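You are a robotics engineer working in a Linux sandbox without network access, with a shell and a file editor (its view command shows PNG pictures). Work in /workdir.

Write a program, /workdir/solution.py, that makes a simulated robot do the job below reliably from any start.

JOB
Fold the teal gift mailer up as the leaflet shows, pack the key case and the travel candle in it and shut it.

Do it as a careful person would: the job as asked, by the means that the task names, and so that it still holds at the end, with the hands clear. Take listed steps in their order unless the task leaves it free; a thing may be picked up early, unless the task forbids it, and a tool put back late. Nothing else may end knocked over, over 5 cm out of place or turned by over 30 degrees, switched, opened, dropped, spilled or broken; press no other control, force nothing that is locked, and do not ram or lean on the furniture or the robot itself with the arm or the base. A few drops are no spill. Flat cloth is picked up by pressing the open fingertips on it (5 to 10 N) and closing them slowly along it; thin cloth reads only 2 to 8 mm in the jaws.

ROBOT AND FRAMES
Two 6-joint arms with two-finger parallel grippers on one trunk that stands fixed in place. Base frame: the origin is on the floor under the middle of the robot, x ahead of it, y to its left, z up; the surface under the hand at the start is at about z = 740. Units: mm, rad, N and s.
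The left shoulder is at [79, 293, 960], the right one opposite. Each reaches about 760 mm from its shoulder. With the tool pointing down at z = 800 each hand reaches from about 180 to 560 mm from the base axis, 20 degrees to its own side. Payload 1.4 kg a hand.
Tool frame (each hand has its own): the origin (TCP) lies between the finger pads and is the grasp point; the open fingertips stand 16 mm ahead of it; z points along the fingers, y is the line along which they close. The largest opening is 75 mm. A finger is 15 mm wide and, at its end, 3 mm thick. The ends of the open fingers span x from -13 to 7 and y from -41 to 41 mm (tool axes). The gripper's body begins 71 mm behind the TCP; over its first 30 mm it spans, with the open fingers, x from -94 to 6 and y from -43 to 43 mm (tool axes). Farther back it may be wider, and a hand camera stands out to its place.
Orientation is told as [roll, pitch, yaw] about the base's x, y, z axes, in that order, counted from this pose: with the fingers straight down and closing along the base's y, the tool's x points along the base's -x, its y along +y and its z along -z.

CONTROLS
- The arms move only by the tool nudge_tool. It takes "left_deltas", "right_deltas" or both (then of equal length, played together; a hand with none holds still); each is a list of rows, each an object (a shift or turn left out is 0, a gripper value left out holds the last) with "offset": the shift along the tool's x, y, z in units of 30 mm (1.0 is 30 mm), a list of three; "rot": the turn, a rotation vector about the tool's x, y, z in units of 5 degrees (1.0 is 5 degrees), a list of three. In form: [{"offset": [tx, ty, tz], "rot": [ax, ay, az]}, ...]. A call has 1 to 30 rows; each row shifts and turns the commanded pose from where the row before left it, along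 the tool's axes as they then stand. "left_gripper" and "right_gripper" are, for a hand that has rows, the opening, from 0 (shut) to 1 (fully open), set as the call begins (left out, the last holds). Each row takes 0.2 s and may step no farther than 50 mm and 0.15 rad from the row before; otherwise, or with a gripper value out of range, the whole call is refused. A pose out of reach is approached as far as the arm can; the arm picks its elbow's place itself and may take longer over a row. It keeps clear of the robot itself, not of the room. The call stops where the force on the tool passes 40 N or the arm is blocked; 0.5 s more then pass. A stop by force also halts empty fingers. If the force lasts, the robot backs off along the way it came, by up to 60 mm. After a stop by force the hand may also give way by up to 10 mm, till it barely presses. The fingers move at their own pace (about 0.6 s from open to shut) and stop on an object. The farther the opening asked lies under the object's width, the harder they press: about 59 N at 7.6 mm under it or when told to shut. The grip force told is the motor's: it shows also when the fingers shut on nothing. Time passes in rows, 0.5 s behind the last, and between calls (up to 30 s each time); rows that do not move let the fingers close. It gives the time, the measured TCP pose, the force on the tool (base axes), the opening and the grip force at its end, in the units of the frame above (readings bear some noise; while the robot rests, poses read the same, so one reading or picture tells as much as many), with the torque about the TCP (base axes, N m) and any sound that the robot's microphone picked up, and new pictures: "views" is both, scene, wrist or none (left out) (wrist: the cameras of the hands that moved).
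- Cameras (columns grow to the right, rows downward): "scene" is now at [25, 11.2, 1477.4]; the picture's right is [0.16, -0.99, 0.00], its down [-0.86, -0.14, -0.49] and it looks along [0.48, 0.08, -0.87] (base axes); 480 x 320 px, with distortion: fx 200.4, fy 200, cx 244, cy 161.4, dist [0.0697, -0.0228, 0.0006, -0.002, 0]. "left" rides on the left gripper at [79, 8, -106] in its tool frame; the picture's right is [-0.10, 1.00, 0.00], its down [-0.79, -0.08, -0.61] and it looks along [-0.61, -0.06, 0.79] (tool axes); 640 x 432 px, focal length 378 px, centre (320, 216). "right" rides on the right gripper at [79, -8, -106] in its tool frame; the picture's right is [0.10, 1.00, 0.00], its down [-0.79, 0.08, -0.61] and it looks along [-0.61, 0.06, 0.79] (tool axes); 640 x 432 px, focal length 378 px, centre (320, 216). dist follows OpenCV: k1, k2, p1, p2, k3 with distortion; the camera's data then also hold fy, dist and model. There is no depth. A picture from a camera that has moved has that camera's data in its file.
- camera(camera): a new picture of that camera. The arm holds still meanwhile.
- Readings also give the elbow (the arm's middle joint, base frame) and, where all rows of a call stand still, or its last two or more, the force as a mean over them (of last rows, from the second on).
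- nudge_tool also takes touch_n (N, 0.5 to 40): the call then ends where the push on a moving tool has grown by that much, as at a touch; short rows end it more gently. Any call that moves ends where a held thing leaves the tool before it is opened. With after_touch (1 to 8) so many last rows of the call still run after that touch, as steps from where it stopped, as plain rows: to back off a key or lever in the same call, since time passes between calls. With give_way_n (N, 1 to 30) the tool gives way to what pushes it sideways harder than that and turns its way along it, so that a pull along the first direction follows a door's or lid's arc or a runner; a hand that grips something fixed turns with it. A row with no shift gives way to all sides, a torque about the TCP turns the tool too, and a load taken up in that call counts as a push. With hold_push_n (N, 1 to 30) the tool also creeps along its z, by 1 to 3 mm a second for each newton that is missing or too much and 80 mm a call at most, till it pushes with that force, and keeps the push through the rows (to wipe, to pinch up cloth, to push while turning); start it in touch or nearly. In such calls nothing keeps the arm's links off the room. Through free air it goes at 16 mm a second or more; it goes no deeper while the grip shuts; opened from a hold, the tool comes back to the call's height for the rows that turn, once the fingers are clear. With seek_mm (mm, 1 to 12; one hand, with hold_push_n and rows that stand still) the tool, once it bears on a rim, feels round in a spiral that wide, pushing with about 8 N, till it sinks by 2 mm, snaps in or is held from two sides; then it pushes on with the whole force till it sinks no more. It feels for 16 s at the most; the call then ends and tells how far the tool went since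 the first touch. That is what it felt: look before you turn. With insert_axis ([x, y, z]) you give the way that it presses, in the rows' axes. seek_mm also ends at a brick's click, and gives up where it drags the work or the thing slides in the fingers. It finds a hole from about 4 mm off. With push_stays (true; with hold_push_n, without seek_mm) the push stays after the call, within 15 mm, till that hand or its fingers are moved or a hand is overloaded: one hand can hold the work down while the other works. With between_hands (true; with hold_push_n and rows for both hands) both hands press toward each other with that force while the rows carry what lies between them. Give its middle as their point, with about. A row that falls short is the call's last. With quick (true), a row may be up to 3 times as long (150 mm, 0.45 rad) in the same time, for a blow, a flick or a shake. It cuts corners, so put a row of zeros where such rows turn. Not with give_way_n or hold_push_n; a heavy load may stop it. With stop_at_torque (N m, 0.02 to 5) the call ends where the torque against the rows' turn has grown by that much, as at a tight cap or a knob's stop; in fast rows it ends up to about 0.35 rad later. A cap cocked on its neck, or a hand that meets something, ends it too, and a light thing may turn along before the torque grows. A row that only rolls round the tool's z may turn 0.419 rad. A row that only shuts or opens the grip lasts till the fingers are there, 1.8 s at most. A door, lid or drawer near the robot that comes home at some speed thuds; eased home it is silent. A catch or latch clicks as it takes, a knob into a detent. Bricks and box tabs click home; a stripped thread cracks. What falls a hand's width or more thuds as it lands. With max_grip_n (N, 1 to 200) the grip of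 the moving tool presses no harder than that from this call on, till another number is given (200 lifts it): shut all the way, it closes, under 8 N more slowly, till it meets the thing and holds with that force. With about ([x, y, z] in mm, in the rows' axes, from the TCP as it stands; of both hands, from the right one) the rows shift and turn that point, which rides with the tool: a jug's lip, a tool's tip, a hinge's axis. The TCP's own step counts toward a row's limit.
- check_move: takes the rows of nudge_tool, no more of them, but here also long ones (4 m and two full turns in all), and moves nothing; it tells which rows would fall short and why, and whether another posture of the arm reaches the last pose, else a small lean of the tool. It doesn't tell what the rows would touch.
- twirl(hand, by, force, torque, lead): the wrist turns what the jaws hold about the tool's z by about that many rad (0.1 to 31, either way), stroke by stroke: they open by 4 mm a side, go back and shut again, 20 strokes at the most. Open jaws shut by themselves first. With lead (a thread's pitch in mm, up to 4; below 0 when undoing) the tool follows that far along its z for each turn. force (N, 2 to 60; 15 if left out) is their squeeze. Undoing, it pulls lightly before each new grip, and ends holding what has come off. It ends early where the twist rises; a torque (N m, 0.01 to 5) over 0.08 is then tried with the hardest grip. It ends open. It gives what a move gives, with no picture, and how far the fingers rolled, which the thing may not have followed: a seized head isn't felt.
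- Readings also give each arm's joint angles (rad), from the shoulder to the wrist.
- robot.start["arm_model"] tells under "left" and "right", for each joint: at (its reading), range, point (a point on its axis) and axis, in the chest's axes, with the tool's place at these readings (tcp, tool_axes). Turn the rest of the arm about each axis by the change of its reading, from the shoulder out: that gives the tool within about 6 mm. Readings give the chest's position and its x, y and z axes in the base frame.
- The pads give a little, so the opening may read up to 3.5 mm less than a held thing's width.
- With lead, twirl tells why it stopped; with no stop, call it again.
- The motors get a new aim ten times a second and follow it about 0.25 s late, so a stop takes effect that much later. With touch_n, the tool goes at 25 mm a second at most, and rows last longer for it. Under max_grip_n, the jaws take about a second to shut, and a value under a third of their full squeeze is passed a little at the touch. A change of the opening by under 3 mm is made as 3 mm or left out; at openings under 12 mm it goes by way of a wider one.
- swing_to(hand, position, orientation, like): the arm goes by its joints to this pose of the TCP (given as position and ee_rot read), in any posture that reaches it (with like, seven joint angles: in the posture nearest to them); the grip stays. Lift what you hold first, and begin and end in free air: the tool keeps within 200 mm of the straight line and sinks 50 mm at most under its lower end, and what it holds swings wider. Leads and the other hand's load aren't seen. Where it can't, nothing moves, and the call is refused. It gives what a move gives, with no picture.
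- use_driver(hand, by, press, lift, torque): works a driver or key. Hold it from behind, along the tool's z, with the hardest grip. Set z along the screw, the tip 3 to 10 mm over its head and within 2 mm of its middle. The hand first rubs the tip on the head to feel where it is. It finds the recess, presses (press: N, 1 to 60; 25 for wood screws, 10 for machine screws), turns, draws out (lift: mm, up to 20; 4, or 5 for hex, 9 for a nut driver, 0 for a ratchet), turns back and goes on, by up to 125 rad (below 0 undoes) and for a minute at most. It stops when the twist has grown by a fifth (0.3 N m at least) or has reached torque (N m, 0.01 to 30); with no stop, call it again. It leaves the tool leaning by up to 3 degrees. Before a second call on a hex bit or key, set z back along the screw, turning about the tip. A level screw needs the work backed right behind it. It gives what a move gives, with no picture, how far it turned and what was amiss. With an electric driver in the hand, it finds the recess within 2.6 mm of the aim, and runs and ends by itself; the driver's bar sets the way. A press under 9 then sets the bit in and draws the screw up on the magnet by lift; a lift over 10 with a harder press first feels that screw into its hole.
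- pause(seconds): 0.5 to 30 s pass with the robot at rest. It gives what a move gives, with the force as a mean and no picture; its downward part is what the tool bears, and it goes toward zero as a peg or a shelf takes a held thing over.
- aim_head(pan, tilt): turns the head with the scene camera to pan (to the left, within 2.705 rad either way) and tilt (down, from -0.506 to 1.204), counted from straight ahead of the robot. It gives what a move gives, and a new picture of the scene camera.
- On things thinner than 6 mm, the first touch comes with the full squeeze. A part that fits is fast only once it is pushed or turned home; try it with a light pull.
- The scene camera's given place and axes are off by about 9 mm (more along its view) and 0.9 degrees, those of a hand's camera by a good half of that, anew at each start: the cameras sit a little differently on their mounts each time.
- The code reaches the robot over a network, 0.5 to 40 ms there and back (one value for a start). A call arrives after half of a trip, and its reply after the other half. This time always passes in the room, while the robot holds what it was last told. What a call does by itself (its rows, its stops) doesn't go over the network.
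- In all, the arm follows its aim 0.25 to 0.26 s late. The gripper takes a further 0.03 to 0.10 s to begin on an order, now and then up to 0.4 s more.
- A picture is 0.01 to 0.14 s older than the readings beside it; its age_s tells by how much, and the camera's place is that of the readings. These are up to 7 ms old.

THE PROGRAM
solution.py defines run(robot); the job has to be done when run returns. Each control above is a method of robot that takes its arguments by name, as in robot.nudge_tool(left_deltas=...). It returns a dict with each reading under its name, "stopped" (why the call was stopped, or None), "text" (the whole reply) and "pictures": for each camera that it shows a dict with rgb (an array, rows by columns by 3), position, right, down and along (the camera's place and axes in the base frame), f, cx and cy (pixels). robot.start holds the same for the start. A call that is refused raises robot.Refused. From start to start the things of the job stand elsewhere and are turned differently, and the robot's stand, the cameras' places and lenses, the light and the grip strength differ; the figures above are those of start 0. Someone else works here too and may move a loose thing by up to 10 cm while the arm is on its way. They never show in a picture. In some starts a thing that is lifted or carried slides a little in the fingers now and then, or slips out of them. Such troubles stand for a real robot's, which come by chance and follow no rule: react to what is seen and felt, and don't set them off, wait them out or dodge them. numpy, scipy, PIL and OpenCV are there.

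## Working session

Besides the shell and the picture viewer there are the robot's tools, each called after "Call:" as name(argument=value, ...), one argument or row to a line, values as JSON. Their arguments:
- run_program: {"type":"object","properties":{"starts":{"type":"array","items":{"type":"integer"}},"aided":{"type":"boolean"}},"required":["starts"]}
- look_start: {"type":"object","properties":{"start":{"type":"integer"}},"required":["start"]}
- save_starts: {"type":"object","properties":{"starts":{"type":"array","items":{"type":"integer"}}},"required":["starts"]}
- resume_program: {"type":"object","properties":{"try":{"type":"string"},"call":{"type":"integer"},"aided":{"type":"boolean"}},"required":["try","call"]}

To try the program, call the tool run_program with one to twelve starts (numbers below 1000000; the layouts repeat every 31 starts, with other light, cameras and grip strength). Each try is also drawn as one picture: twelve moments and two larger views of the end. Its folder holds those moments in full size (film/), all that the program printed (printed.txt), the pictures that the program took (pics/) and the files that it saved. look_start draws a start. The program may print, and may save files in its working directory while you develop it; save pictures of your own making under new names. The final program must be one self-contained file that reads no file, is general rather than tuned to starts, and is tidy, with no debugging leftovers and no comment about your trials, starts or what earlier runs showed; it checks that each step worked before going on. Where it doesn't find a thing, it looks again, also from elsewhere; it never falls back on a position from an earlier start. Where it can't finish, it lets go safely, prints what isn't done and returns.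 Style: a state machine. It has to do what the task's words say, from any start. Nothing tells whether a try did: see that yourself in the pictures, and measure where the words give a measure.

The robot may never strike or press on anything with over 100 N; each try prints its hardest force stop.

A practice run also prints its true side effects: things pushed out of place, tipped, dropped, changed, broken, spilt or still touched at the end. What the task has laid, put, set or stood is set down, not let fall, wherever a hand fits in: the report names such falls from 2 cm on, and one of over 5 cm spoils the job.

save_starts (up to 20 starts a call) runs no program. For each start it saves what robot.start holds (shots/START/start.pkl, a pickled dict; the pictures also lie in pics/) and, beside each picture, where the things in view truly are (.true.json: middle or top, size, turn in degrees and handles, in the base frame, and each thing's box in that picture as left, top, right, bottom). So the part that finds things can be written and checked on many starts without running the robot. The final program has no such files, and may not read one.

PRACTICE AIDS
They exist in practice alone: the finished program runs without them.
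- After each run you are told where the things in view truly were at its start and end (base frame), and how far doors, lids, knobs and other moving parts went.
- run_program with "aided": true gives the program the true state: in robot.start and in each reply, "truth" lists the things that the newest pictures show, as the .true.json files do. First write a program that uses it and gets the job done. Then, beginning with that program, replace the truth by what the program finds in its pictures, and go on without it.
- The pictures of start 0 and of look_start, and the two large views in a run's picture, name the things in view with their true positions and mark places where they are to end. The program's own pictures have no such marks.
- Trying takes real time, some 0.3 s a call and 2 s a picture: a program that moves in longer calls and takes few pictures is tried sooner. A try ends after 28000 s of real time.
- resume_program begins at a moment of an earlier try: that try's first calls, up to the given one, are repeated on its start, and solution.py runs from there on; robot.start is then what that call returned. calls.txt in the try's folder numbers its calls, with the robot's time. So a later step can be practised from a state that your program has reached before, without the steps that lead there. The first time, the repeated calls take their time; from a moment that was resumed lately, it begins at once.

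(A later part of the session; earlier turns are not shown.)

Call:
run_program(
  starts=[70,85,66,34,42,98,78,71,41,48,63,81],
  aided=true,
)

```text
start 70: the program ran to its end; ended at 726 s after 383 calls; force stops 0; side effects: none; picture: runs/093_start70/film.png
truly, at the start (base frame, mm): teal gift mailer middle [348.0, -123.0, 741.0], turned 126.0 degrees; key case middle [248.0, 161.0, 748.0], turned -124.0 degrees; teal gift mailer inside top [345.0, -126.0, 743.0], turned 126.0 degrees; travel candle middle [397.0, -487.0, 749.0], turned 107.0 degrees; teal gift mailer right wall top middle [260.0, -1.0, 741.0], turned to -0.0 degrees (shut 90.0, open 0.0); teal gift mailer right inner wall middle [241.0, 25.0, 741.0], turned to -0.0 degrees (shut 90.0, open 0.0); teal gift mailer left lid wing middle [275.0, -297.0, 741.0], turned to 0.0 degrees (shut 90.0, open 0.0); teal gift mailer right outer wall middle [279.0, -28.0, 741.0], turned to -0.0 degrees (shut 90.0, open 0.0); teal gift mailer left back ear middle [346.0, -257.0, 741.0], turned to 0.0 degrees (shut 90.0, open 0.0); teal gift mailer right front ear middle [349.0, 10.0, 741.0], turned to -0.0 degrees (shut 90.0, open 0.0); teal gift mailer lid middle [218.0, -217.0, 741.0], turned to -0.0 degrees (shut 90.0, open 0.0); teal gift mailer back wall middle [282.0, -171.0, 741.0], turned to -0.0 degrees (shut 90.0, open 0.0); teal gift mailer right back ear middle [221.0, -83.0, 741.0], turned to 0.0 degrees (shut 90.0, open 0.0); teal gift mailer left outer wall middle [417.0, -219.0, 741.0], turned to -0.0 degrees (shut 90.0, open 0.0); teal gift mailer tuck flap middle [157.0, -262.0, 741.0], turned to -0.0 degrees (shut 90.0, open 0.0); teal gift mailer left wall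 top middle [436.0, -245.0, 741.0], turned to -0.0 degrees (shut 90.0, open 0.0)
truly, at the end (base frame, mm): teal gift mailer middle [422.0, -3.0, 741.0], turned -90.0 degrees; key case middle [421.0, 24.0, 751.0], turned 179.0 degrees; teal gift mailer inside top [426.0, -3.0, 743.0], turned -90.0 degrees; travel candle middle [419.0, -32.0, 752.0], turned 106.0 degrees; mailer leaflet middle [622.0, 234.0, 873.0], turned -101.0 degrees
truly, parts that move: teal gift mailer right wall top turns from 90 (shut) to 0 (open) degrees: -0 at the start, -0.3 to 99.3 on the way, 92 at the end; teal gift mailer right inner wall turns from 90 (shut) to 0 (open) degrees: -0 at the start, -0 to 107.1 on the way, 87.3 at the end; teal gift mailer left lid wing turns from 90 (shut) to 0 (open) degrees: 0 at the start, -0.6 to 172 on the way, 102.6 at the end; teal gift mailer right outer wall turns from 90 (shut) to 0 (open) degrees: -0 at the start, -0 to 90.4 on the way, 89.5 at the end; teal gift mailer left back ear turns from 90 (shut) to 0 (open) degrees: 0 at the start, -1.1 to 137.8 on the way, 89.4 at the end; teal gift mailer right front ear turns from 90 (shut) to 0 (open) degrees: -0 at the start, -11.4 to 150.8 on the way, 89.4 at the end; teal gift mailer lid turns from 90 (shut) to 0 (open) degrees: -0 at the start, -5.2 to 14.3 on the way, -1.5 at the end; teal gift mailer back wall turns from 90 (shut) to 0 (open) degrees: -0 at the start, -0 to 138 on the way, 89.1 at the end
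folding the lid's left wing: a wing of the lid is not folded
folding the lid's left wing: a wing of the lid is not folded
folding the lid's left wing: a wing of the lid is not folded
Not done: folding the lid's left wing; folding the lid's right wing; folding the tuck flap; shutting the lid

start 85: the program ran to its end; ended at 728 s after 375 calls; force stops 0; side effects: none; picture: runs/093_start85/film.png
truly, at the start (base frame, mm): teal gift mailer middle [513.0, -48.0, 741.0], turned 49.0 degrees; key case middle [422.0, 293.0, 748.0], turned -88.0 degrees; teal gift mailer inside top [510.0, -46.0, 743.0], turned 49.0 degrees; travel candle middle [692.0, -271.0, 749.0], turned 175.0 degrees; teal gift mailer tuck flap middle [335.0, 107.0, 741.0], turned to -0.0 degrees (shut 90.0, open 0.0); teal gift mailer lid middle [392.0, 57.0, 741.0], turned to -0.0 degrees (shut 90.0, open 0.0); teal gift mailer left lid wing middle [327.0, -17.0, 741.0], turned to 0.0 degrees (shut 90.0, open 0.0); teal gift mailer right lid wing middle [457.0, 131.0, 741.0], turned to 0.0 degrees (shut 90.0, open 0.0); teal gift mailer back wall middle [452.0, 5.0, 741.0], turned to -0.0 degrees (shut 90.0, open 0.0); teal gift mailer left back ear middle [382.0, -77.0, 741.0], turned to 0.0 degrees (shut 90.0, open 0.0); teal gift mailer right back ear middle [524.0, 85.0, 741.0], turned to 0.0 degrees (shut 90.0, open 0.0); teal gift mailer left outer wall middle [435.0, -137.0, 741.0], turned to -0.0 degrees (shut 90.0, open 0.0); teal gift mailer right outer wall middle [591.0, 40.0, 741.0], turned to -0.0 degrees (shut 90.0, open 0.0); teal gift mailer left wall top middle [413.0, -162.0, 741.0], turned to -0.0 degrees (shut 90.0, open 0.0); teal gift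 mailer right wall top middle [612.0, 65.0, 741.0], turned to -0.0 degrees (shut 90.0, open 0.0); teal gift mailer left inner wall middle [392.0, -186.0, 741.0], turned to -0.0 degrees (shut 90.0, open 0.0)
truly, at the end (base frame, mm): teal gift mailer middle [410.0, 17.0, 741.0], turned -90.0 degrees; key case middle [409.0, 44.0, 751.0], turned 0.0 degrees; teal gift mailer left wall top middle [410.0, 102.0, 800.0], turned to 93.7 degrees (shut 90.0, open 0.0)
truly, parts that move: teal gift mailer tuck flap turns from 90 (shut) to 0 (open) degrees: -0 at the start, -0 to 124.6 on the way, 88.1 at the end; teal gift mailer lid turns from 90 (shut) to 0 (open) degrees: -0 at the start, -6.7 to 91.4 on the way, 91.4 at the end; teal gift mailer left lid wing turns from 90 (shut) to 0 (open) degrees: 0 at the start, -1 to 165.5 on the way, 92.5 at the end; teal gift mailer right lid wing turns from 90 (shut) to 0 (open) degrees: 0 at the start, -0.7 to 172 on the way, 96.5 at the end; teal gift mailer back wall turns from 90 (shut) to 0 (open) degrees: -0 at the start, -0 to 138.1 on the way, 91.2 at the end; teal gift mailer left back ear turns from 90 (shut) to 0 (open) degrees: 0 at the start, -5.1 to 145.2 on the way, 89.5 at the end; teal gift mailer right back ear turns from 90 (shut) to 0 (open) degrees: 0 at the start, -5.1 to 147 on the way, 89.4 at the end; teal gift mailer left outer wall turns from 90 (shut) to 0 (open) degrees: -0 at the start, -0 to 90.5 on the way, 89.5 at the end
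The mailer is folded, packed and shut.

start 66: the program ran to its end; ended at 873 s after 478 calls; force stops 0; side effects: none; picture: runs/093_start66/film.png
truly, at the start (base frame, mm): teal gift mailer middle [466.0, -114.0, 741.0], turned -114.0 degrees; key case middle [356.0, 83.0, 748.0], turned 35.0 degrees; teal gift mailer inside top [470.0, -116.0, 743.0], turned -114.0 degrees; travel candle middle [307.0, -342.0, 749.0], turned -115.0 degrees; teal gift mailer left front ear middle [437.0, 16.0, 741.0], turned to -0.0 degrees (shut 90.0, open 0.0); teal gift mailer front wall middle [392.0, -81.0, 741.0], turned to 0.0 degrees (shut 90.0, open 0.0); teal gift mailer right front ear middle [350.0, -180.0, 741.0], turned to -0.0 degrees (shut 90.0, open 0.0); teal gift mailer right inner wall middle [392.0, -281.0, 741.0], turned to -0.0 degrees (shut 90.0, open 0.0); teal gift mailer right wall top middle [405.0, -252.0, 741.0], turned to -0.0 degrees (shut 90.0, open 0.0); teal gift mailer right outer wall middle [418.0, -222.0, 741.0], turned to -0.0 degrees (shut 90.0, open 0.0); teal gift mailer right back ear middle [495.0, -245.0, 741.0], turned to 0.0 degrees (shut 90.0, open 0.0); teal gift mailer left outer wall middle [514.0, -6.0, 741.0], turned to -0.0 degrees (shut 90.0, open 0.0); teal gift mailer left wall top middle [527.0, 24.0, 741.0], turned to -0.0 degrees (shut 90.0, open 0.0); teal gift mailer left inner wall middle [540.0, 53.0, 741.0], turned to -0.0 degrees (shut 90.0, open 0.0); teal gift mailer back wall middle [540.0, -147.0, 741.0], turned to -0.0 degrees (shut 90.0, open 0.0); teal gift mailer right lid wing middle [573.0, -269.0, 741.0], turned to 0.0 degrees (shut 90.0, open 0.0)
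truly, at the end (base frame, mm): key case middle [346.0, 51.0, 751.0], turned -1.0 degrees; teal gift mailer left wall top middle [348.0, 106.0, 800.0], turned to 93.4 degrees (shut 90.0, open 0.0)
truly, parts that move: teal gift mailer left front ear turns from 90 (shut) to 0 (open) degrees: -0 at the start, -13.1 to 156.6 on the way, 89.4 at the end; teal gift mailer front wall turns from 90 (shut) to 0 (open) degrees: 0 at the start, 0 to 141.1 on the way, 89.1 at the end; teal gift mailer right front ear turns from 90 (shut) to 0 (open) degrees: -0 at the start, -13.1 to 151.1 on the way, 89.4 at the end; teal gift mailer right inner wall turns from 90 (shut) to 0 (open) degrees: -0 at the start, -0 to 108.7 on the way, 85.7 at the end; teal gift mailer right wall top turns from 90 (shut) to 0 (open) degrees: -0 at the start, -0.1 to 99.3 on the way, 93.6 at the end; teal gift mailer right outer wall turns from 90 (shut) to 0 (open) degrees: -0 at the start, -0 to 90.4 on the way, 89.5 at the end; teal gift mailer right back ear turns from 90 (shut) to 0 (open) degrees: 0 at the start, -4.4 to 144.3 on the way, 89.4 at the end; teal gift mailer left outer wall turns from 90 (shut) to 0 (open) degrees: -0 at the start, -0 to 90.6 on the way, 89.5 at the end
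laying the blank straight: stopped in row 14 (right hand): the arm was blocked (hand on something outside); the commanded pose is now the measured one
shutting the lid: stopped in row 10 (right hand): the arm was blocked; the commanded pose is now the measured one
shutting the lid: stopped in row 11 (right hand): the arm was blocked; the commanded pose is now the measured one
shutting the lid: the lid is not shut
The mailer is folded, packed and shut.

start 34: the program ran to its end; ended at 809 s after 477 calls; force stops 0; side effects: gift lid is still touched; gift flap is still touched; picture: runs/093_start34/film.png
truly, at the start (base frame, mm): teal gift mailer middle [376.0, -16.0, 741.0], turned -82.0 degrees; key case middle [475.0, 291.0, 748.0], turned -176.0 degrees; teal gift mailer inside top [380.0, -15.0, 743.0], turned -82.0 degrees; travel candle middle [473.0, -322.0, 749.0], turned -135.0 degrees; teal gift mailer left wall top middle [354.0, 133.0, 741.0], turned to -0.0 degrees (shut 90.0, open 0.0); teal gift mailer left inner wall middle [349.0, 165.0, 741.0], turned to -0.0 degrees (shut 90.0, open 0.0); teal gift mailer left outer wall middle [359.0, 101.0, 741.0], turned to -0.0 degrees (shut 90.0, open 0.0); teal gift mailer left front ear middle [282.0, 79.0, 741.0], turned to -0.0 degrees (shut 90.0, open 0.0); teal gift mailer left back ear middle [439.0, 102.0, 741.0], turned to 0.0 degrees (shut 90.0, open 0.0); teal gift mailer front wall middle [296.0, -28.0, 741.0], turned to 0.0 degrees (shut 90.0, open 0.0); teal gift mailer back wall middle [456.0, -4.0, 741.0], turned to -0.0 degrees (shut 90.0, open 0.0); teal gift mailer left lid wing middle [520.0, 105.0, 741.0], turned to 0.0 degrees (shut 90.0, open 0.0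); teal gift mailer lid middle [535.0, 7.0, 741.0], turned to -0.0 degrees (shut 90.0, open 0.0); teal gift mailer right front ear middle [313.0, -134.0, 741.0], turned to -0.0 degrees (shut 90.0, open 0.0); teal gift mailer right outer wall middle [393.0, -133.0, 741.0], turned to -0.0 degrees (shut 90.0, open 0.0); teal gift mailer right back ear middle [470.0, -111.0, 741.0], turned to 0.0 degrees (shut 90.0, open 0.0)
truly, at the end (base frame, mm): key case middle [198.0, 464.0, 890.0], turned -66.0 degrees; teal gift mailer tuck flap middle [300.0, 499.0, 979.0], turned to 73.1 degrees (shut 90.0, open 0.0); teal gift mailer lid middle [254.0, 522.0, 945.0], turned to 24.1 degrees (shut 90.0, open 0.0); teal gift mailer left lid wing middle [210.0, 500.0, 1004.0], turned to 96.4 degrees (shut 90.0, open 0.0); teal gift mailer right lid wing middle [299.0, 502.0, 885.0], turned to 95.8 degrees (shut 90.0, open 0.0); teal gift mailer front wall middle [227.0, 415.0, 923.0], turned to 90.5 degrees (shut 90.0, open 0.0); teal gift mailer left outer wall middle [157.0, 460.0, 982.0], turned to 89.5 degrees (shut 90.0, open 0.0); teal gift mailer right outer wall middle [263.0, 464.0, 840.0], turned to 89.5 degrees (shut 90.0, open 0.0)
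truly, parts that move: teal gift mailer left wall top turns from 90 (shut) to 0 (open) degrees: -0 at the start, -0 to 96.3 on the way, 93.4 at the end; teal gift mailer left inner wall turns from 90 (shut) to 0 (open) degrees: -0 at the start, -0 to 108.5 on the way, 85.9 at the end; teal gift mailer left outer wall turns from 90 (shut) to 0 (open) degrees: -0 at the start, -0 to 90.4 on the way, 89.5 at the end; teal gift mailer left front ear turns from 90 (shut) to 0 (open) degrees: -0 at the start, -10.6 to 154.1 on the way, 89.4 at the end; teal gift mailer left back ear turns from 90 (shut) to 0 (open) degrees: 0 at the start, -1.2 to 141.3 on the way, 89.4 at the end; teal gift mailer front wall turns from 90 (shut) to 0 (open) degrees: 0 at the start, 0 to 139.9 on the way, 90.5 at the end; teal gift mailer back wall turns from 90 (shut) to 0 (open) degrees: -0 at the start, -0 to 137.2 on the way, 89.4 at the end; teal gift mailer left lid wing turns from 90 (shut) to 0 (open) degrees: 0 at the start, -1.4 to 172 on the way, 96.4 at the end
packing the candle and the key case: stopped in row 6 (right hand): the held thing left the tool; the commanded pose is now the measured one
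shutting the lid: the mailer is not to be made out
shutting the lid: the mailer is not to be made out
shutting the lid: the mailer is not to be made out
shutting the lid: the mailer is not to be made out
shutting the lid: the mailer is not to be made out
shutting the lid: the mailer is not to be made out
Not done: shutting the lid

start 42: the program ran to its end; ended at 727 s after 388 calls; force stops 0; side effects: none; picture: runs/093_start42/film.png
truly, at the start (base frame, mm): teal gift mailer middle [430.0, -62.0, 741.0], turned -91.0 degrees; key case middle [496.0, 262.0, 748.0], turned -178.0 degrees; teal gift mailer inside top [434.0, -62.0, 743.0], turned -91.0 degrees; travel candle middle [567.0, -264.0, 749.0], turned -3.0 degrees; teal gift mailer right inner wall middle [425.0, -245.0, 741.0], turned to -0.0 degrees (shut 90.0, open 0.0); teal gift mailer right wall top middle [426.0, -213.0, 741.0], turned to -0.0 degrees (shut 90.0, open 0.0); teal gift mailer left inner wall middle [434.0, 121.0, 741.0], turned to -0.0 degrees (shut 90.0, open 0.0); teal gift mailer right front ear middle [348.0, -167.0, 741.0], turned to -0.0 degrees (shut 90.0, open 0.0); teal gift mailer left wall top middle [433.0, 89.0, 741.0], turned to -0.0 degrees (shut 90.0, open 0.0); teal gift mailer right outer wall middle [427.0, -180.0, 741.0], turned to -0.0 degrees (shut 90.0, open 0.0)
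truly, at the end (base frame, mm): key case middle [404.0, 44.0, 751.0], turned 179.0 degrees; teal gift mailer left wall top middle [402.0, 102.0, 800.0], turned to 92.7 degrees (shut 90.0, open 0.0)
truly, parts that move: teal gift mailer right inner wall turns from 90 (shut) to 0 (open) degrees: -0 at the start, -0 to 108 on the way, 85.2 at the end; teal gift mailer right wall top turns from 90 (shut) to 0 (open) degrees: -0 at the start, -0.1 to 99.4 on the way, 94.1 at the end; teal gift mailer left inner wall turns from 90 (shut) to 0 (open) degrees: -0 at the start, -0 to 105.6 on the way, 86.6 at the end; teal gift mailer right front ear turns from 90 (shut) to 0 (open) degrees: -0 at the start, -10 to 151.6 on the way, 89.4 at the end; teal gift mailer left wall top turns from 90 (shut) to 0 (open) degrees: -0 at the start, -0 to 95.2 on the way, 92.7 at the end; teal gift mailer right outer wall turns from 90 (shut) to 0 (open) degrees: -0 at the start, -0 to 90.4 on the way, 89.6 at the end; teal gift mailer right back ear turns from 90 (shut) to 0 (open) degrees: 0 at the start, -3.7 to 143.1 on the way, 89.4 at the end; teal gift mailer right lid wing turns from 90 (shut) to 0 (open) degrees: 0 at the start, -0.7 to 171.3 on the way, 95.7 at the end
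The mailer is folded, packed and shut.

start 98: the program ran to its end; ended at 731 s after 381 calls; force stops 0; side effects: none; picture: runs/093_start98/film.png
truly, at the start (base frame, mm): teal gift mailer middle [488.0, -92.0, 741.0], turned 20.0 degrees; key case middle [609.0, 182.0, 748.0], turned -150.0 degrees; teal gift mailer inside top [486.0, -88.0, 743.0], turned 20.0 degrees; travel candle middle [504.0, -325.0, 749.0], turned 161.0 degrees; teal gift mailer tuck flap middle [408.0, 130.0, 741.0], turned to -0.0 degrees (shut 90.0, open 0.0); teal gift mailer left front ear middle [413.0, -203.0, 741.0], turned to -0.0 degrees (shut 90.0, open 0.0)
truly, at the end (base frame, mm): key case middle [399.0, 49.0, 751.0], turned 179.0 degrees; teal gift mailer left wall top middle [399.0, 106.0, 800.0], turned to 93.5 degrees (shut 90.0, open 0.0)
truly, parts that move: teal gift mailer tuck flap turns from 90 (shut) to 0 (open) degrees: -0 at the start, -0 to 126.9 on the way, 88.2 at the end; teal gift mailer left front ear turns from 90 (shut) to 0 (open) degrees: -0 at the start, -13.8 to 154.4 on the way, 89.4 at the end; teal gift mailer left inner wall turns from 90 (shut) to 0 (open) degrees: -0 at the start, -0 to 107.9 on the way, 85.8 at the end; teal gift mailer left wall top turns from 90 (shut) to 0 (open) degrees: -0 at the start, -0 to 98.8 on the way, 93.5 at the end; teal gift mailer left outer wall turns from 90 (shut) to 0 (open) degrees: -0 at the start, -0 to 90.4 on the way, 89.5 at the end; teal gift mailer front wall turns from 90 (shut) to 0 (open) degrees: 0 at the start, 0 to 141.5 on the way, 89.2 at the end; teal gift mailer left back ear turns from 90 (shut) to 0 (open) degrees: 0 at the start, -1.1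 to 143.9 on the way, 89.5 at the end; teal gift mailer lid turns from 90 (shut) to 0 (open) degrees: -0 at the start, -6.2 to 91.4 on the way, 91.4 at the end
The mailer is folded, packed and shut.

start 78: the program ran to its end; ended at 726 s after 383 calls; force stops 1, the hardest at 40 N; side effects: none; picture: runs/093_start78/film.png
truly, at the start (base frame, mm): teal gift mailer middle [434.0, 64.0, 741.0], turned -118.0 degrees; key case middle [450.0, 391.0, 748.0], turned 145.0 degrees; teal gift mailer inside top [438.0, 62.0, 743.0], turned -118.0 degrees; travel candle middle [426.0, -241.0, 749.0], turned -18.0 degrees; teal gift mailer right front ear middle [314.0, 6.0, 741.0], turned to -0.0 degrees (shut 90.0, open 0.0); teal gift mailer right inner wall middle [349.0, -98.0, 741.0], turned to -0.0 degrees (shut 90.0, open 0.0); teal gift mailer right wall top middle [364.0, -70.0, 741.0], turned to -0.0 degrees (shut 90.0, open 0.0); teal gift mailer right outer wall middle [379.0, -41.0, 741.0], turned to -0.0 degrees (shut 90.0, open 0.0); teal gift mailer front wall middle [363.0, 101.0, 741.0], turned to 0.0 degrees (shut 90.0, open 0.0); teal gift mailer right back ear middle [455.0, -68.0, 741.0], turned to 0.0 degrees (shut 90.0, open 0.0); teal gift mailer back wall middle [506.0, 26.0, 741.0], turned to -0.0 degrees (shut 90.0, open 0.0); teal gift mailer right lid wing middle [531.0, -98.0, 741.0], turned to 0.0 degrees (shut 90.0, open 0.0); teal gift mailer left front ear middle [414.0, 196.0, 741.0], turned to -0.0 degrees (shut 90.0, open 0.0); teal gift mailer lid middle [576.0, -11.0, 741.0], turned to -0.0 degrees (shut 90.0, open 0.0); teal gift mailer left outer wall middle [489.0, 168.0, 741.0], turned to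 -0.0 degrees (shut 90.0, open 0.0); teal gift mailer left back ear middle [555.0, 122.0, 741.0], turned to 0.0 degrees (shut 90.0, open 0.0)
truly, at the end (base frame, mm): teal gift mailer middle [403.0, 25.0, 741.0], turned -90.0 degrees; key case middle [405.0, 55.0, 751.0], turned -180.0 degrees; travel candle middle [400.0, -3.0, 752.0], turned -18.0 degrees; teal gift mailer left wall top middle [403.0, 111.0, 800.0], turned to 93.0 degrees (shut 90.0, open 0.0)
truly, parts that move: teal gift mailer right front ear turns from 90 (shut) to 0 (open) degrees: -0 at the start, -10.2 to 152.5 on the way, 89.4 at the end; teal gift mailer right inner wall turns from 90 (shut) to 0 (open) degrees: -0 at the start, -0 to 111.6 on the way, 85.7 at the end; teal gift mailer right wall top turns from 90 (shut) to 0 (open) degrees: -0 at the start, -0 to 99.2 on the way, 93.6 at the end; teal gift mailer right outer wall turns from 90 (shut) to 0 (open) degrees: -0 at the start, -0.1 to 90.4 on the way, 89.5 at the end; teal gift mailer front wall turns from 90 (shut) to 0 (open) degrees: 0 at the start, 0 to 139.7 on the way, 89.2 at the end; teal gift mailer right back ear turns from 90 (shut) to 0 (open) degrees: 0 at the start, -4.6 to 146.7 on the way, 89.5 at the end; teal gift mailer back wall turns from 90 (shut) to 0 (open) degrees: -0 at the start, -0 to 137.8 on the way, 91.2 at the end; teal gift mailer right lid wing turns from 90 (shut) to 0 (open) degrees: 0 at the start, -0.5 to 171.7 on the way, 96 at the end
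laying the blank straight: stopped in row 21 (left hand): the force on the tool passed its limit at 40 N (the readings are from after the stop); the commanded pose is now the measured one
The mailer is folded, packed and shut.

start 71: the program ran to its end; ended at 337 s after 218 calls; force stops 0; side effects: none; picture: runs/093_start71/film.png
truly, at the start (base frame, mm): teal gift mailer middle [386.0, -30.0, 741.0], turned 12.0 degrees; key case middle [453.0, 357.0, 748.0], turned -55.0 degrees; teal gift mailer inside top [385.0, -26.0, 743.0], turned 12.0 degrees; travel candle middle [487.0, -233.0, 749.0], turned -130.0 degrees; teal gift mailer lid middle [354.0, 127.0, 741.0], turned to -0.0 degrees (shut 90.0, open 0.0); teal gift mailer left lid wing middle [257.0, 107.0, 741.0], turned to 0.0 degrees (shut 90.0, open 0.0); teal gift mailer back wall middle [370.0, 50.0, 741.0], turned to -0.0 degrees (shut 90.0, open 0.0); teal gift mailer left back ear middle [265.0, 26.0, 741.0], turned to 0.0 degrees (shut 90.0, open 0.0); teal gift mailer tuck flap middle [338.0, 201.0, 741.0], turned to -0.0 degrees (shut 90.0, open 0.0); teal gift mailer right lid wing middle [450.0, 147.0, 741.0], turned to 0.0 degrees (shut 90.0, open 0.0); teal gift mailer right back ear middle [475.0, 70.0, 741.0], turned to 0.0 degrees (shut 90.0, open 0.0); teal gift mailer left outer wall middle [271.0, -54.0, 741.0], turned to -0.0 degrees (shut 90.0, open 0.0); teal gift mailer left wall top middle [238.0, -61.0, 741.0], turned to -0.0 degrees (shut 90.0, open 0.0); teal gift mailer left inner wall middle [207.0, -67.0, 741.0], turned to -0.0 degrees (shut 90.0, open 0.0); teal gift mailer right outer wall middle [502.0, -6.0, 741.0], turned to -0.0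 degrees (shut 90.0, open 0.0); teal gift mailer front wall middle [402.0, -109.0, 741.0], turned to 0.0 degrees (shut 90.0, open 0.0)
truly, at the end (base frame, mm): teal gift mailer middle [498.0, -68.0, 742.0], turned 120.0 degrees; key case middle [453.0, 357.0, 748.0], turned -55.0 degrees; teal gift mailer inside top [494.0, -70.0, 743.0], turned 120.0 degrees; travel candle middle [390.0, -394.0, 749.0], turned -130.0 degrees; teal gift mailer left lid wing middle [408.0, -233.0, 742.0], turned to 0.0 degrees (shut 90.0, open 0.0); teal gift mailer tuck flap middle [293.0, -186.0, 741.0], turned to 0.0 degrees (shut 90.0, open 0.0); teal gift mailer lid middle [359.0, -148.0, 742.0], turned to 0.0 degrees (shut 90.0, open 0.0); teal gift mailer left back ear middle [483.0, -200.0, 742.0], turned to 0.0 degrees (shut 90.0, open 0.0)
truly, parts that move: teal gift mailer lid turns from 90 (shut) to 0 (open) degrees: -0 at the start, -0 to -0 on the way, 0 at the end; teal gift mailer left lid wing turns from 90 (shut) to 0 (open) degrees: 0 at the start, 0 to 0 on the way, 0 at the end; teal gift mailer back wall turns from 90 (shut) to 0 (open) degrees: -0 at the start, -0 to -0 on the way, -0 at the end; teal gift mailer left back ear turns from 90 (shut) to 0 (open) degrees: 0 at the start, 0 to 0 on the way, 0 at the end; teal gift mailer tuck flap turns from 90 (shut) to 0 (open) degrees: -0 at the start, -0 to -0 on the way, 0 at the end; teal gift mailer right lid wing turns from 90 (shut) to 0 (open) degrees: 0 at the start, 0 to 0 on the way, 0 at the end; teal gift mailer right back ear turns from 90 (shut) to 0 (open) degrees: 0 at the start, 0 to 0 on the way, 0 at the end; teal gift mailer left outer wall turns from 90 (shut) to 0 (open) degrees: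 -0 at the start, -0 to -0 on the way, 0 at the end
e blank straight: right hand out of reach, approached as far as the arm can: row 4 (row 4: the arm would meet the robot's body; short by 7.0 mm
laying the blank straight: right hand out of reach, approached as far as the arm can: row 4 (row 4: the arm would meet the robot's body; short by 7.0 mm
laying the blank straight: right hand out of reach, approached as far as the arm can: row 3 (row 3: the arm would meet the robot's body; short by 3.0 mm
laying the blank straight: right hand out of reach, approached as far as the arm can: row 4 (row 4: the arm would meet the robot's body; short by 7.0 mm
laying the blank straight: right hand out of reach, approached as far as the arm can: row 3 (row 3: the arm would meet the robot's body; short by 4.0 mm
laying the blank straight: right hand out of reach, approached as far as the arm can: row 4 (row 4: the arm would meet the robot's body; short by 7.0 mm
laying the blank straight: right hand out of reach, approached as far as the arm can: row 4 (row 4: the arm would meet the robot's body; short by 7.0 mm
laying the blank straight: right hand out of reach, approached as far as the arm can: row 4 (row 4: the arm would meet the robot's body; short by 7.0 mm
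laying the blank straight: right hand out of reach, approached as far as the arm can: row 4 (row 4: the arm would meet the robot's body; short by 7.0 mm
laying the blank straight: right hand out of reach, approached as far as the arm can: row 4 (row 4: the arm would meet the robot's body; short by 7.0 mm
laying the blank straight: right hand out of reach, approached as far as the arm can: row 3 (row 3: the arm would meet the robot's body; short by 4.0 mm
laying the blank straight: right hand out of reach, approached as far as the arm can: row 4 (row 4: the arm would meet the robot's body; short by 8.0 mm
laying the blank straight: right hand out of reach, approached as far as the arm can: row 4 (row 4: the arm would meet the robot's body; short by 7.0 mm
laying the blank straight: right hand out of reach, approached as far as the arm can: row 4 (row 4: the arm would meet the robot's body; short by 7.0 mm
Not done: laying the blank straight; measuring the blank; raising the front wall; raising the back wall; turning the mailer; folding in the right ears; folding in the left ears; rolling in the left wall; rolling in the right wall; packing the candle and the key case; folding the lid's left wing; folding the lid's right wing; folding the tuck flap; shutting the lid

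start 41: the program ran to its end; ended at 738 s after 378 calls; force stops 0; side effects: none; picture: runs/093_start41/film.png
truly, at the start (base frame, mm): teal gift mailer middle [403.0, -59.0, 741.0], turned 1.0 degrees; key case middle [526.0, 300.0, 748.0], turned 78.0 degrees; teal gift mailer inside top [403.0, -55.0, 743.0], turned 1.0 degrees; travel candle middle [443.0, -235.0, 749.0], turned 97.0 degrees; teal gift mailer front wall middle [404.0, -139.0, 741.0], turned to 0.0 degrees (shut 90.0, open 0.0); teal gift mailer left front ear middle [297.0, -140.0, 741.0], turned to -0.0 degrees (shut 90.0, open 0.0); teal gift mailer left outer wall middle [285.0, -61.0, 741.0], turned to -0.0 degrees (shut 90.0, open 0.0); teal gift mailer left wall top middle [252.0, -62.0, 741.0], turned to -0.0 degrees (shut 90.0, open 0.0); teal gift mailer right front ear middle [512.0, -136.0, 741.0], turned to -0.0 degrees (shut 90.0, open 0.0); teal gift mailer left inner wall middle [220.0, -62.0, 741.0], turned to -0.0 degrees (shut 90.0, open 0.0); teal gift mailer left back ear middle [294.0, 19.0, 741.0], turned to 0.0 degrees (shut 90.0, open 0.0); teal gift mailer back wall middle [401.0, 22.0, 741.0], turned to -0.0 degrees (shut 90.0, open 0.0); teal gift mailer right outer wall middle [521.0, -57.0, 741.0], turned to -0.0 degrees (shut 90.0, open 0.0); teal gift mailer right wall top middle [554.0, -56.0, 741.0], turned to -0.0 degrees (shut 90.0, open 0.0); teal gift mailer right back ear middle [509.0, 23.0, 741.0], turned to 0.0 degrees (shut 90.0, open 0.0); teal gift mailer right inner wall middle [586.0, -55.0, 741.0], turned to -0.0 degrees (shut 90.0, open 0.0)
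truly, at the end (base frame, mm): key case middle [408.0, 51.0, 751.0], turned 0.0 degrees; teal gift mailer left wall top middle [404.0, 109.0, 800.0], turned to 93.3 degrees (shut 90.0, open 0.0)
truly, parts that move: teal gift mailer front wall turns from 90 (shut) to 0 (open) degrees: 0 at the start, 0 to 140.3 on the way, 89.2 at the end; teal gift mailer left front ear turns from 90 (shut) to 0 (open) degrees: -0 at the start, -11.3 to 153.9 on the way, 89.4 at the end; teal gift mailer left outer wall turns from 90 (shut) to 0 (open) degrees: -0 at the start, -0 to 90.5 on the way, 89.5 at the end; teal gift mailer left wall top turns from 90 (shut) to 0 (open) degrees: -0 at the start, -0 to 96.3 on the way, 93.3 at the end; teal gift mailer right front ear turns from 90 (shut) to 0 (open) degrees: -0 at the start, -11.3 to 151.7 on the way, 89.4 at the end; teal gift mailer left inner wall turns from 90 (shut) to 0 (open) degrees: -0 at the start, -0 to 109.2 on the way, 86 at the end; teal gift mailer left back ear turns from 90 (shut) to 0 (open) degrees: 0 at the start, -1.2 to 143.4 on the way, 89.5 at the end; teal gift mailer back wall turns from 90 (shut) to 0 (open) degrees: -0 at the start, -0 to 138.2 on the way, 91.3 at the end
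The mailer is folded, packed and shut.

start 48: the program ran to its end; ended at 726 s after 368 calls; force stops 0; side effects: none; picture: runs/093_start48/film.png
truly, at the start (base frame, mm): teal gift mailer middle [502.0, 33.0, 741.0], turned 62.0 degrees; key case middle [428.0, 391.0, 748.0], turned -85.0 degrees; teal gift mailer inside top [498.0, 35.0, 743.0], turned 62.0 degrees; travel candle middle [310.0, -185.0, 749.0], turned 157.0 degrees; teal gift mailer left lid wing middle [314.0, 23.0, 741.0], turned to 0.0 degrees (shut 90.0, open 0.0); teal gift mailer left back ear middle [381.0, -24.0, 741.0], turned to 0.0 degrees (shut 90.0, open 0.0); teal gift mailer left inner wall middle [415.0, -128.0, 741.0], turned to -0.0 degrees (shut 90.0, open 0.0); teal gift mailer left wall top middle [430.0, -100.0, 741.0], turned to -0.0 degrees (shut 90.0, open 0.0); teal gift mailer left outer wall middle [446.0, -71.0, 741.0], turned to -0.0 degrees (shut 90.0, open 0.0); teal gift mailer lid middle [361.0, 109.0, 741.0], turned to -0.0 degrees (shut 90.0, open 0.0); teal gift mailer back wall middle [430.0, 71.0, 741.0], turned to -0.0 degrees (shut 90.0, open 0.0); teal gift mailer tuck flap middle [294.0, 145.0, 741.0], turned to -0.0 degrees (shut 90.0, open 0.0); teal gift mailer left front ear middle [521.0, -100.0, 741.0], turned to -0.0 degrees (shut 90.0, open 0.0); teal gift mailer right lid wing middle [407.0, 196.0, 741.0], turned to 0.0 degrees (shut 90.0, open 0.0); teal gift mailer front wall middle [573.0, -6.0, 741.0], turned to 0.0 degrees (shut 90.0, open 0.0); teal gift mailer right back ear middle [483.0, 165.0, 741.0], turned to 0.0 degrees (shut 90.0, open 0.0)
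truly, at the end (base frame, mm): key case middle [407.0, 45.0, 751.0], turned 179.0 degrees
truly, parts that move: teal gift mailer left lid wing turns from 90 (shut) to 0 (open) degrees: 0 at the start, -1.2 to 164.2 on the way, 91.7 at the end; teal gift mailer left back ear turns from 90 (shut) to 0 (open) degrees: 0 at the start, -1.1 to 141.3 on the way, 89.5 at the end; teal gift mailer left inner wall turns from 90 (shut) to 0 (open) degrees: -0 at the start, -0 to 107.9 on the way, 85.8 at the end; teal gift mailer left wall top turns from 90 (shut) to 0 (open) degrees: -0 at the start, -0 to 96.2 on the way, 93.5 at the end; teal gift mailer left outer wall turns from 90 (shut) to 0 (open) degrees: -0 at the start, -0 to 90.6 on the way, 89.5 at the end; teal gift mailer lid turns from 90 (shut) to 0 (open) degrees: -0 at the start, -6.6 to 91.4 on the way, 91.4 at the end; teal gift mailer back wall turns from 90 (shut) to 0 (open) degrees: -0 at the start, -0 to 137.7 on the way, 91.2 at the end; teal gift mailer tuck flap turns from 90 (shut) to 0 (open) degrees: -0 at the start, -0 to 126.5 on the way, 88.2 at the end
The mailer is folded, packed and shut.

start 63: the program ran to its end; ended at 729 s after 402 calls; force stops 0; side effects: none; picture: runs/093_start63/film.png
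truly, at the start (base frame, mm): teal gift mailer middle [414.0, -82.0, 741.0], turned 76.0 degrees; key case middle [224.0, 152.0, 748.0], turned -25.0 degrees; teal gift mailer inside top [410.0, -81.0, 743.0], turned 76.0 degrees; travel candle middle [228.0, -239.0, 749.0], turned -43.0 degrees; teal gift mailer right lid wing middle [282.0, 52.0, 741.0], turned to 0.0 degrees (shut 90.0, open 0.0); teal gift mailer left inner wall middle [369.0, -260.0, 741.0], turned to -0.0 degrees (shut 90.0, open 0.0); teal gift mailer left wall top middle [377.0, -229.0, 741.0], turned to -0.0 degrees (shut 90.0, open 0.0); teal gift mailer left back ear middle [310.0, -167.0, 741.0], turned to 0.0 degrees (shut 90.0, open 0.0); teal gift mailer right back ear middle [363.0, 41.0, 741.0], turned to 0.0 degrees (shut 90.0, open 0.0); teal gift mailer lid middle [258.0, -43.0, 741.0], turned to -0.0 degrees (shut 90.0, open 0.0); teal gift mailer left outer wall middle [385.0, -197.0, 741.0], turned to -0.0 degrees (shut 90.0, open 0.0); teal gift mailer tuck flap middle [185.0, -25.0, 741.0], turned to -0.0 degrees (shut 90.0, open 0.0); teal gift mailer back wall middle [335.0, -63.0, 741.0], turned to -0.0 degrees (shut 90.0, open 0.0); teal gift mailer left lid wing middle [234.0, -139.0, 741.0], turned to 0.0 degrees (shut 90.0, open 0.0); teal gift mailer left front ear middle [465.0, -206.0, 741.0], turned to -0.0 degrees (shut 90.0, open 0.0); teal gift mailer right outer wall middle [443.0, 32.0, 741.0], turned to -0.0 degrees (shut 90.0, open 0.0)
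truly, at the end (base frame, mm): key case middle [401.0, 59.0, 751.0], turned 0.0 degrees; teal gift mailer left wall top middle [400.0, 116.0, 800.0], turned to 93.1 degrees (shut 90.0, open 0.0)
truly, parts that move: teal gift mailer right lid wing turns from 90 (shut) to 0 (open) degrees: 0 at the start, -0.5 to 166.7 on the way, 92.9 at the end; teal gift mailer left inner wall turns from 90 (shut) to 0 (open) degrees: -0 at the start, -0 to 119.5 on the way, 86.2 at the end; teal gift mailer left wall top turns from 90 (shut) to 0 (open) degrees: -0 at the start, -0 to 95.6 on the way, 93.1 at the end; teal gift mailer left back ear turns from 90 (shut) to 0 (open) degrees: 0 at the start, -1.1 to 139.9 on the way, 89.5 at the end; teal gift mailer right back ear turns from 90 (shut) to 0 (open) degrees: 0 at the start, -4.9 to 141.9 on the way, 89.4 at the end; teal gift mailer lid turns from 90 (shut) to 0 (open) degrees: -0 at the start, -7.2 to 91.4 on the way, 91.4 at the end; teal gift mailer left outer wall turns from 90 (shut) to 0 (open) degrees: -0 at the start, -0 to 90.5 on the way, 89.5 at the end; teal gift mailer tuck flap turns from 90 (shut) to 0 (open) degrees: -0 at the start, -0 to 124 on the way, 88.1 at the end
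The mailer is folded, packed and shut.

start 81: the program ran to its end; ended at 795 s after 486 calls; force stops 0; side effects: none; picture: runs/093_start81/film.png
truly, at the start (base frame, mm): teal gift mailer middle [397.0, -67.0, 741.0], turned -107.0 degrees; key case middle [350.0, 156.0, 748.0], turned 95.0 degrees; teal gift mailer inside top [400.0, -68.0, 743.0], turned -107.0 degrees; travel candle middle [213.0, -180.0, 749.0], turned -44.0 degrees; teal gift mailer right wall top middle [354.0, -211.0, 741.0], turned to -0.0 degrees (shut 90.0, open 0.0); teal gift mailer right outer wall middle [363.0, -180.0, 741.0], turned to -0.0 degrees (shut 90.0, open 0.0); teal gift mailer right inner wall middle [345.0, -242.0, 741.0], turned to -0.0 degrees (shut 90.0, open 0.0); teal gift mailer left front ear middle [351.0, 59.0, 741.0], turned to -0.0 degrees (shut 90.0, open 0.0); teal gift mailer right front ear middle [290.0, -147.0, 741.0], turned to -0.0 degrees (shut 90.0, open 0.0); teal gift mailer right back ear middle [442.0, -192.0, 741.0], turned to 0.0 degrees (shut 90.0, open 0.0); teal gift mailer left outer wall middle [430.0, 46.0, 741.0], turned to -0.0 degrees (shut 90.0, open 0.0); teal gift mailer left wall top middle [439.0, 78.0, 741.0], turned to -0.0 degrees (shut 90.0, open 0.0); teal gift mailer left inner wall middle [449.0, 109.0, 741.0], turned to -0.0 degrees (shut 90.0, open 0.0); teal gift mailer front wall middle [319.0, -44.0, 741.0], turned to 0.0 degrees (shut 90.0, open 0.0); teal gift mailer back wall middle [474.0, -90.0, 741.0], turned to -0.0 degrees (shut 90.0, open 0.0); teal gift mailer right lid wing middle [523.0, -207.0, 741.0], turned to 0.0 degrees (shut 90.0, open 0.0)
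truly, at the end (base frame, mm): key case middle [399.0, 60.0, 751.0], turned -180.0 degrees; teal gift mailer left wall top middle [401.0, 114.0, 801.0], turned to 88.6 degrees (shut 90.0, open 0.0)
truly, parts that move: teal gift mailer right wall top turns from 90 (shut) to 0 (open) degrees: -0 at the start, -0 to 99.5 on the way, 93.8 at the end; teal gift mailer right outer wall turns from 90 (shut) to 0 (open) degrees: -0 at the start, -0 to 90.4 on the way, 89.5 at the end; teal gift mailer right inner wall turns from 90 (shut) to 0 (open) degrees: -0 at the start, -0 to 108.9 on the way, 85.5 at the end; teal gift mailer left front ear turns from 90 (shut) to 0 (open) degrees: -0 at the start, -9.5 to 159.1 on the way, 89.4 at the end; teal gift mailer right front ear turns from 90 (shut) to 0 (open) degrees: -0 at the start, -9.5 to 154.3 on the way, 89.4 at the end; teal gift mailer right back ear turns from 90 (shut) to 0 (open) degrees: 0 at the start, -4.9 to 145.7 on the way, 89.4 at the end; teal gift mailer left outer wall turns from 90 (shut) to 0 (open) degrees: -0 at the start, -0 to 90.4 on the way, 89.5 at the end; teal gift mailer left wall top turns from 90 (shut) to 0 (open) degrees: -0 at the start, -0 to 92 on the way, 88.6 at the end
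moving the items out of the way: left hand out of reach, approached as far as the arm can: row 2 (row 2: the arm would meet the robot's body; short by 3.0 mm
packing the candle and the key case: the fingers have come down on the travel candle
The mailer is folded, packed and shut.
```

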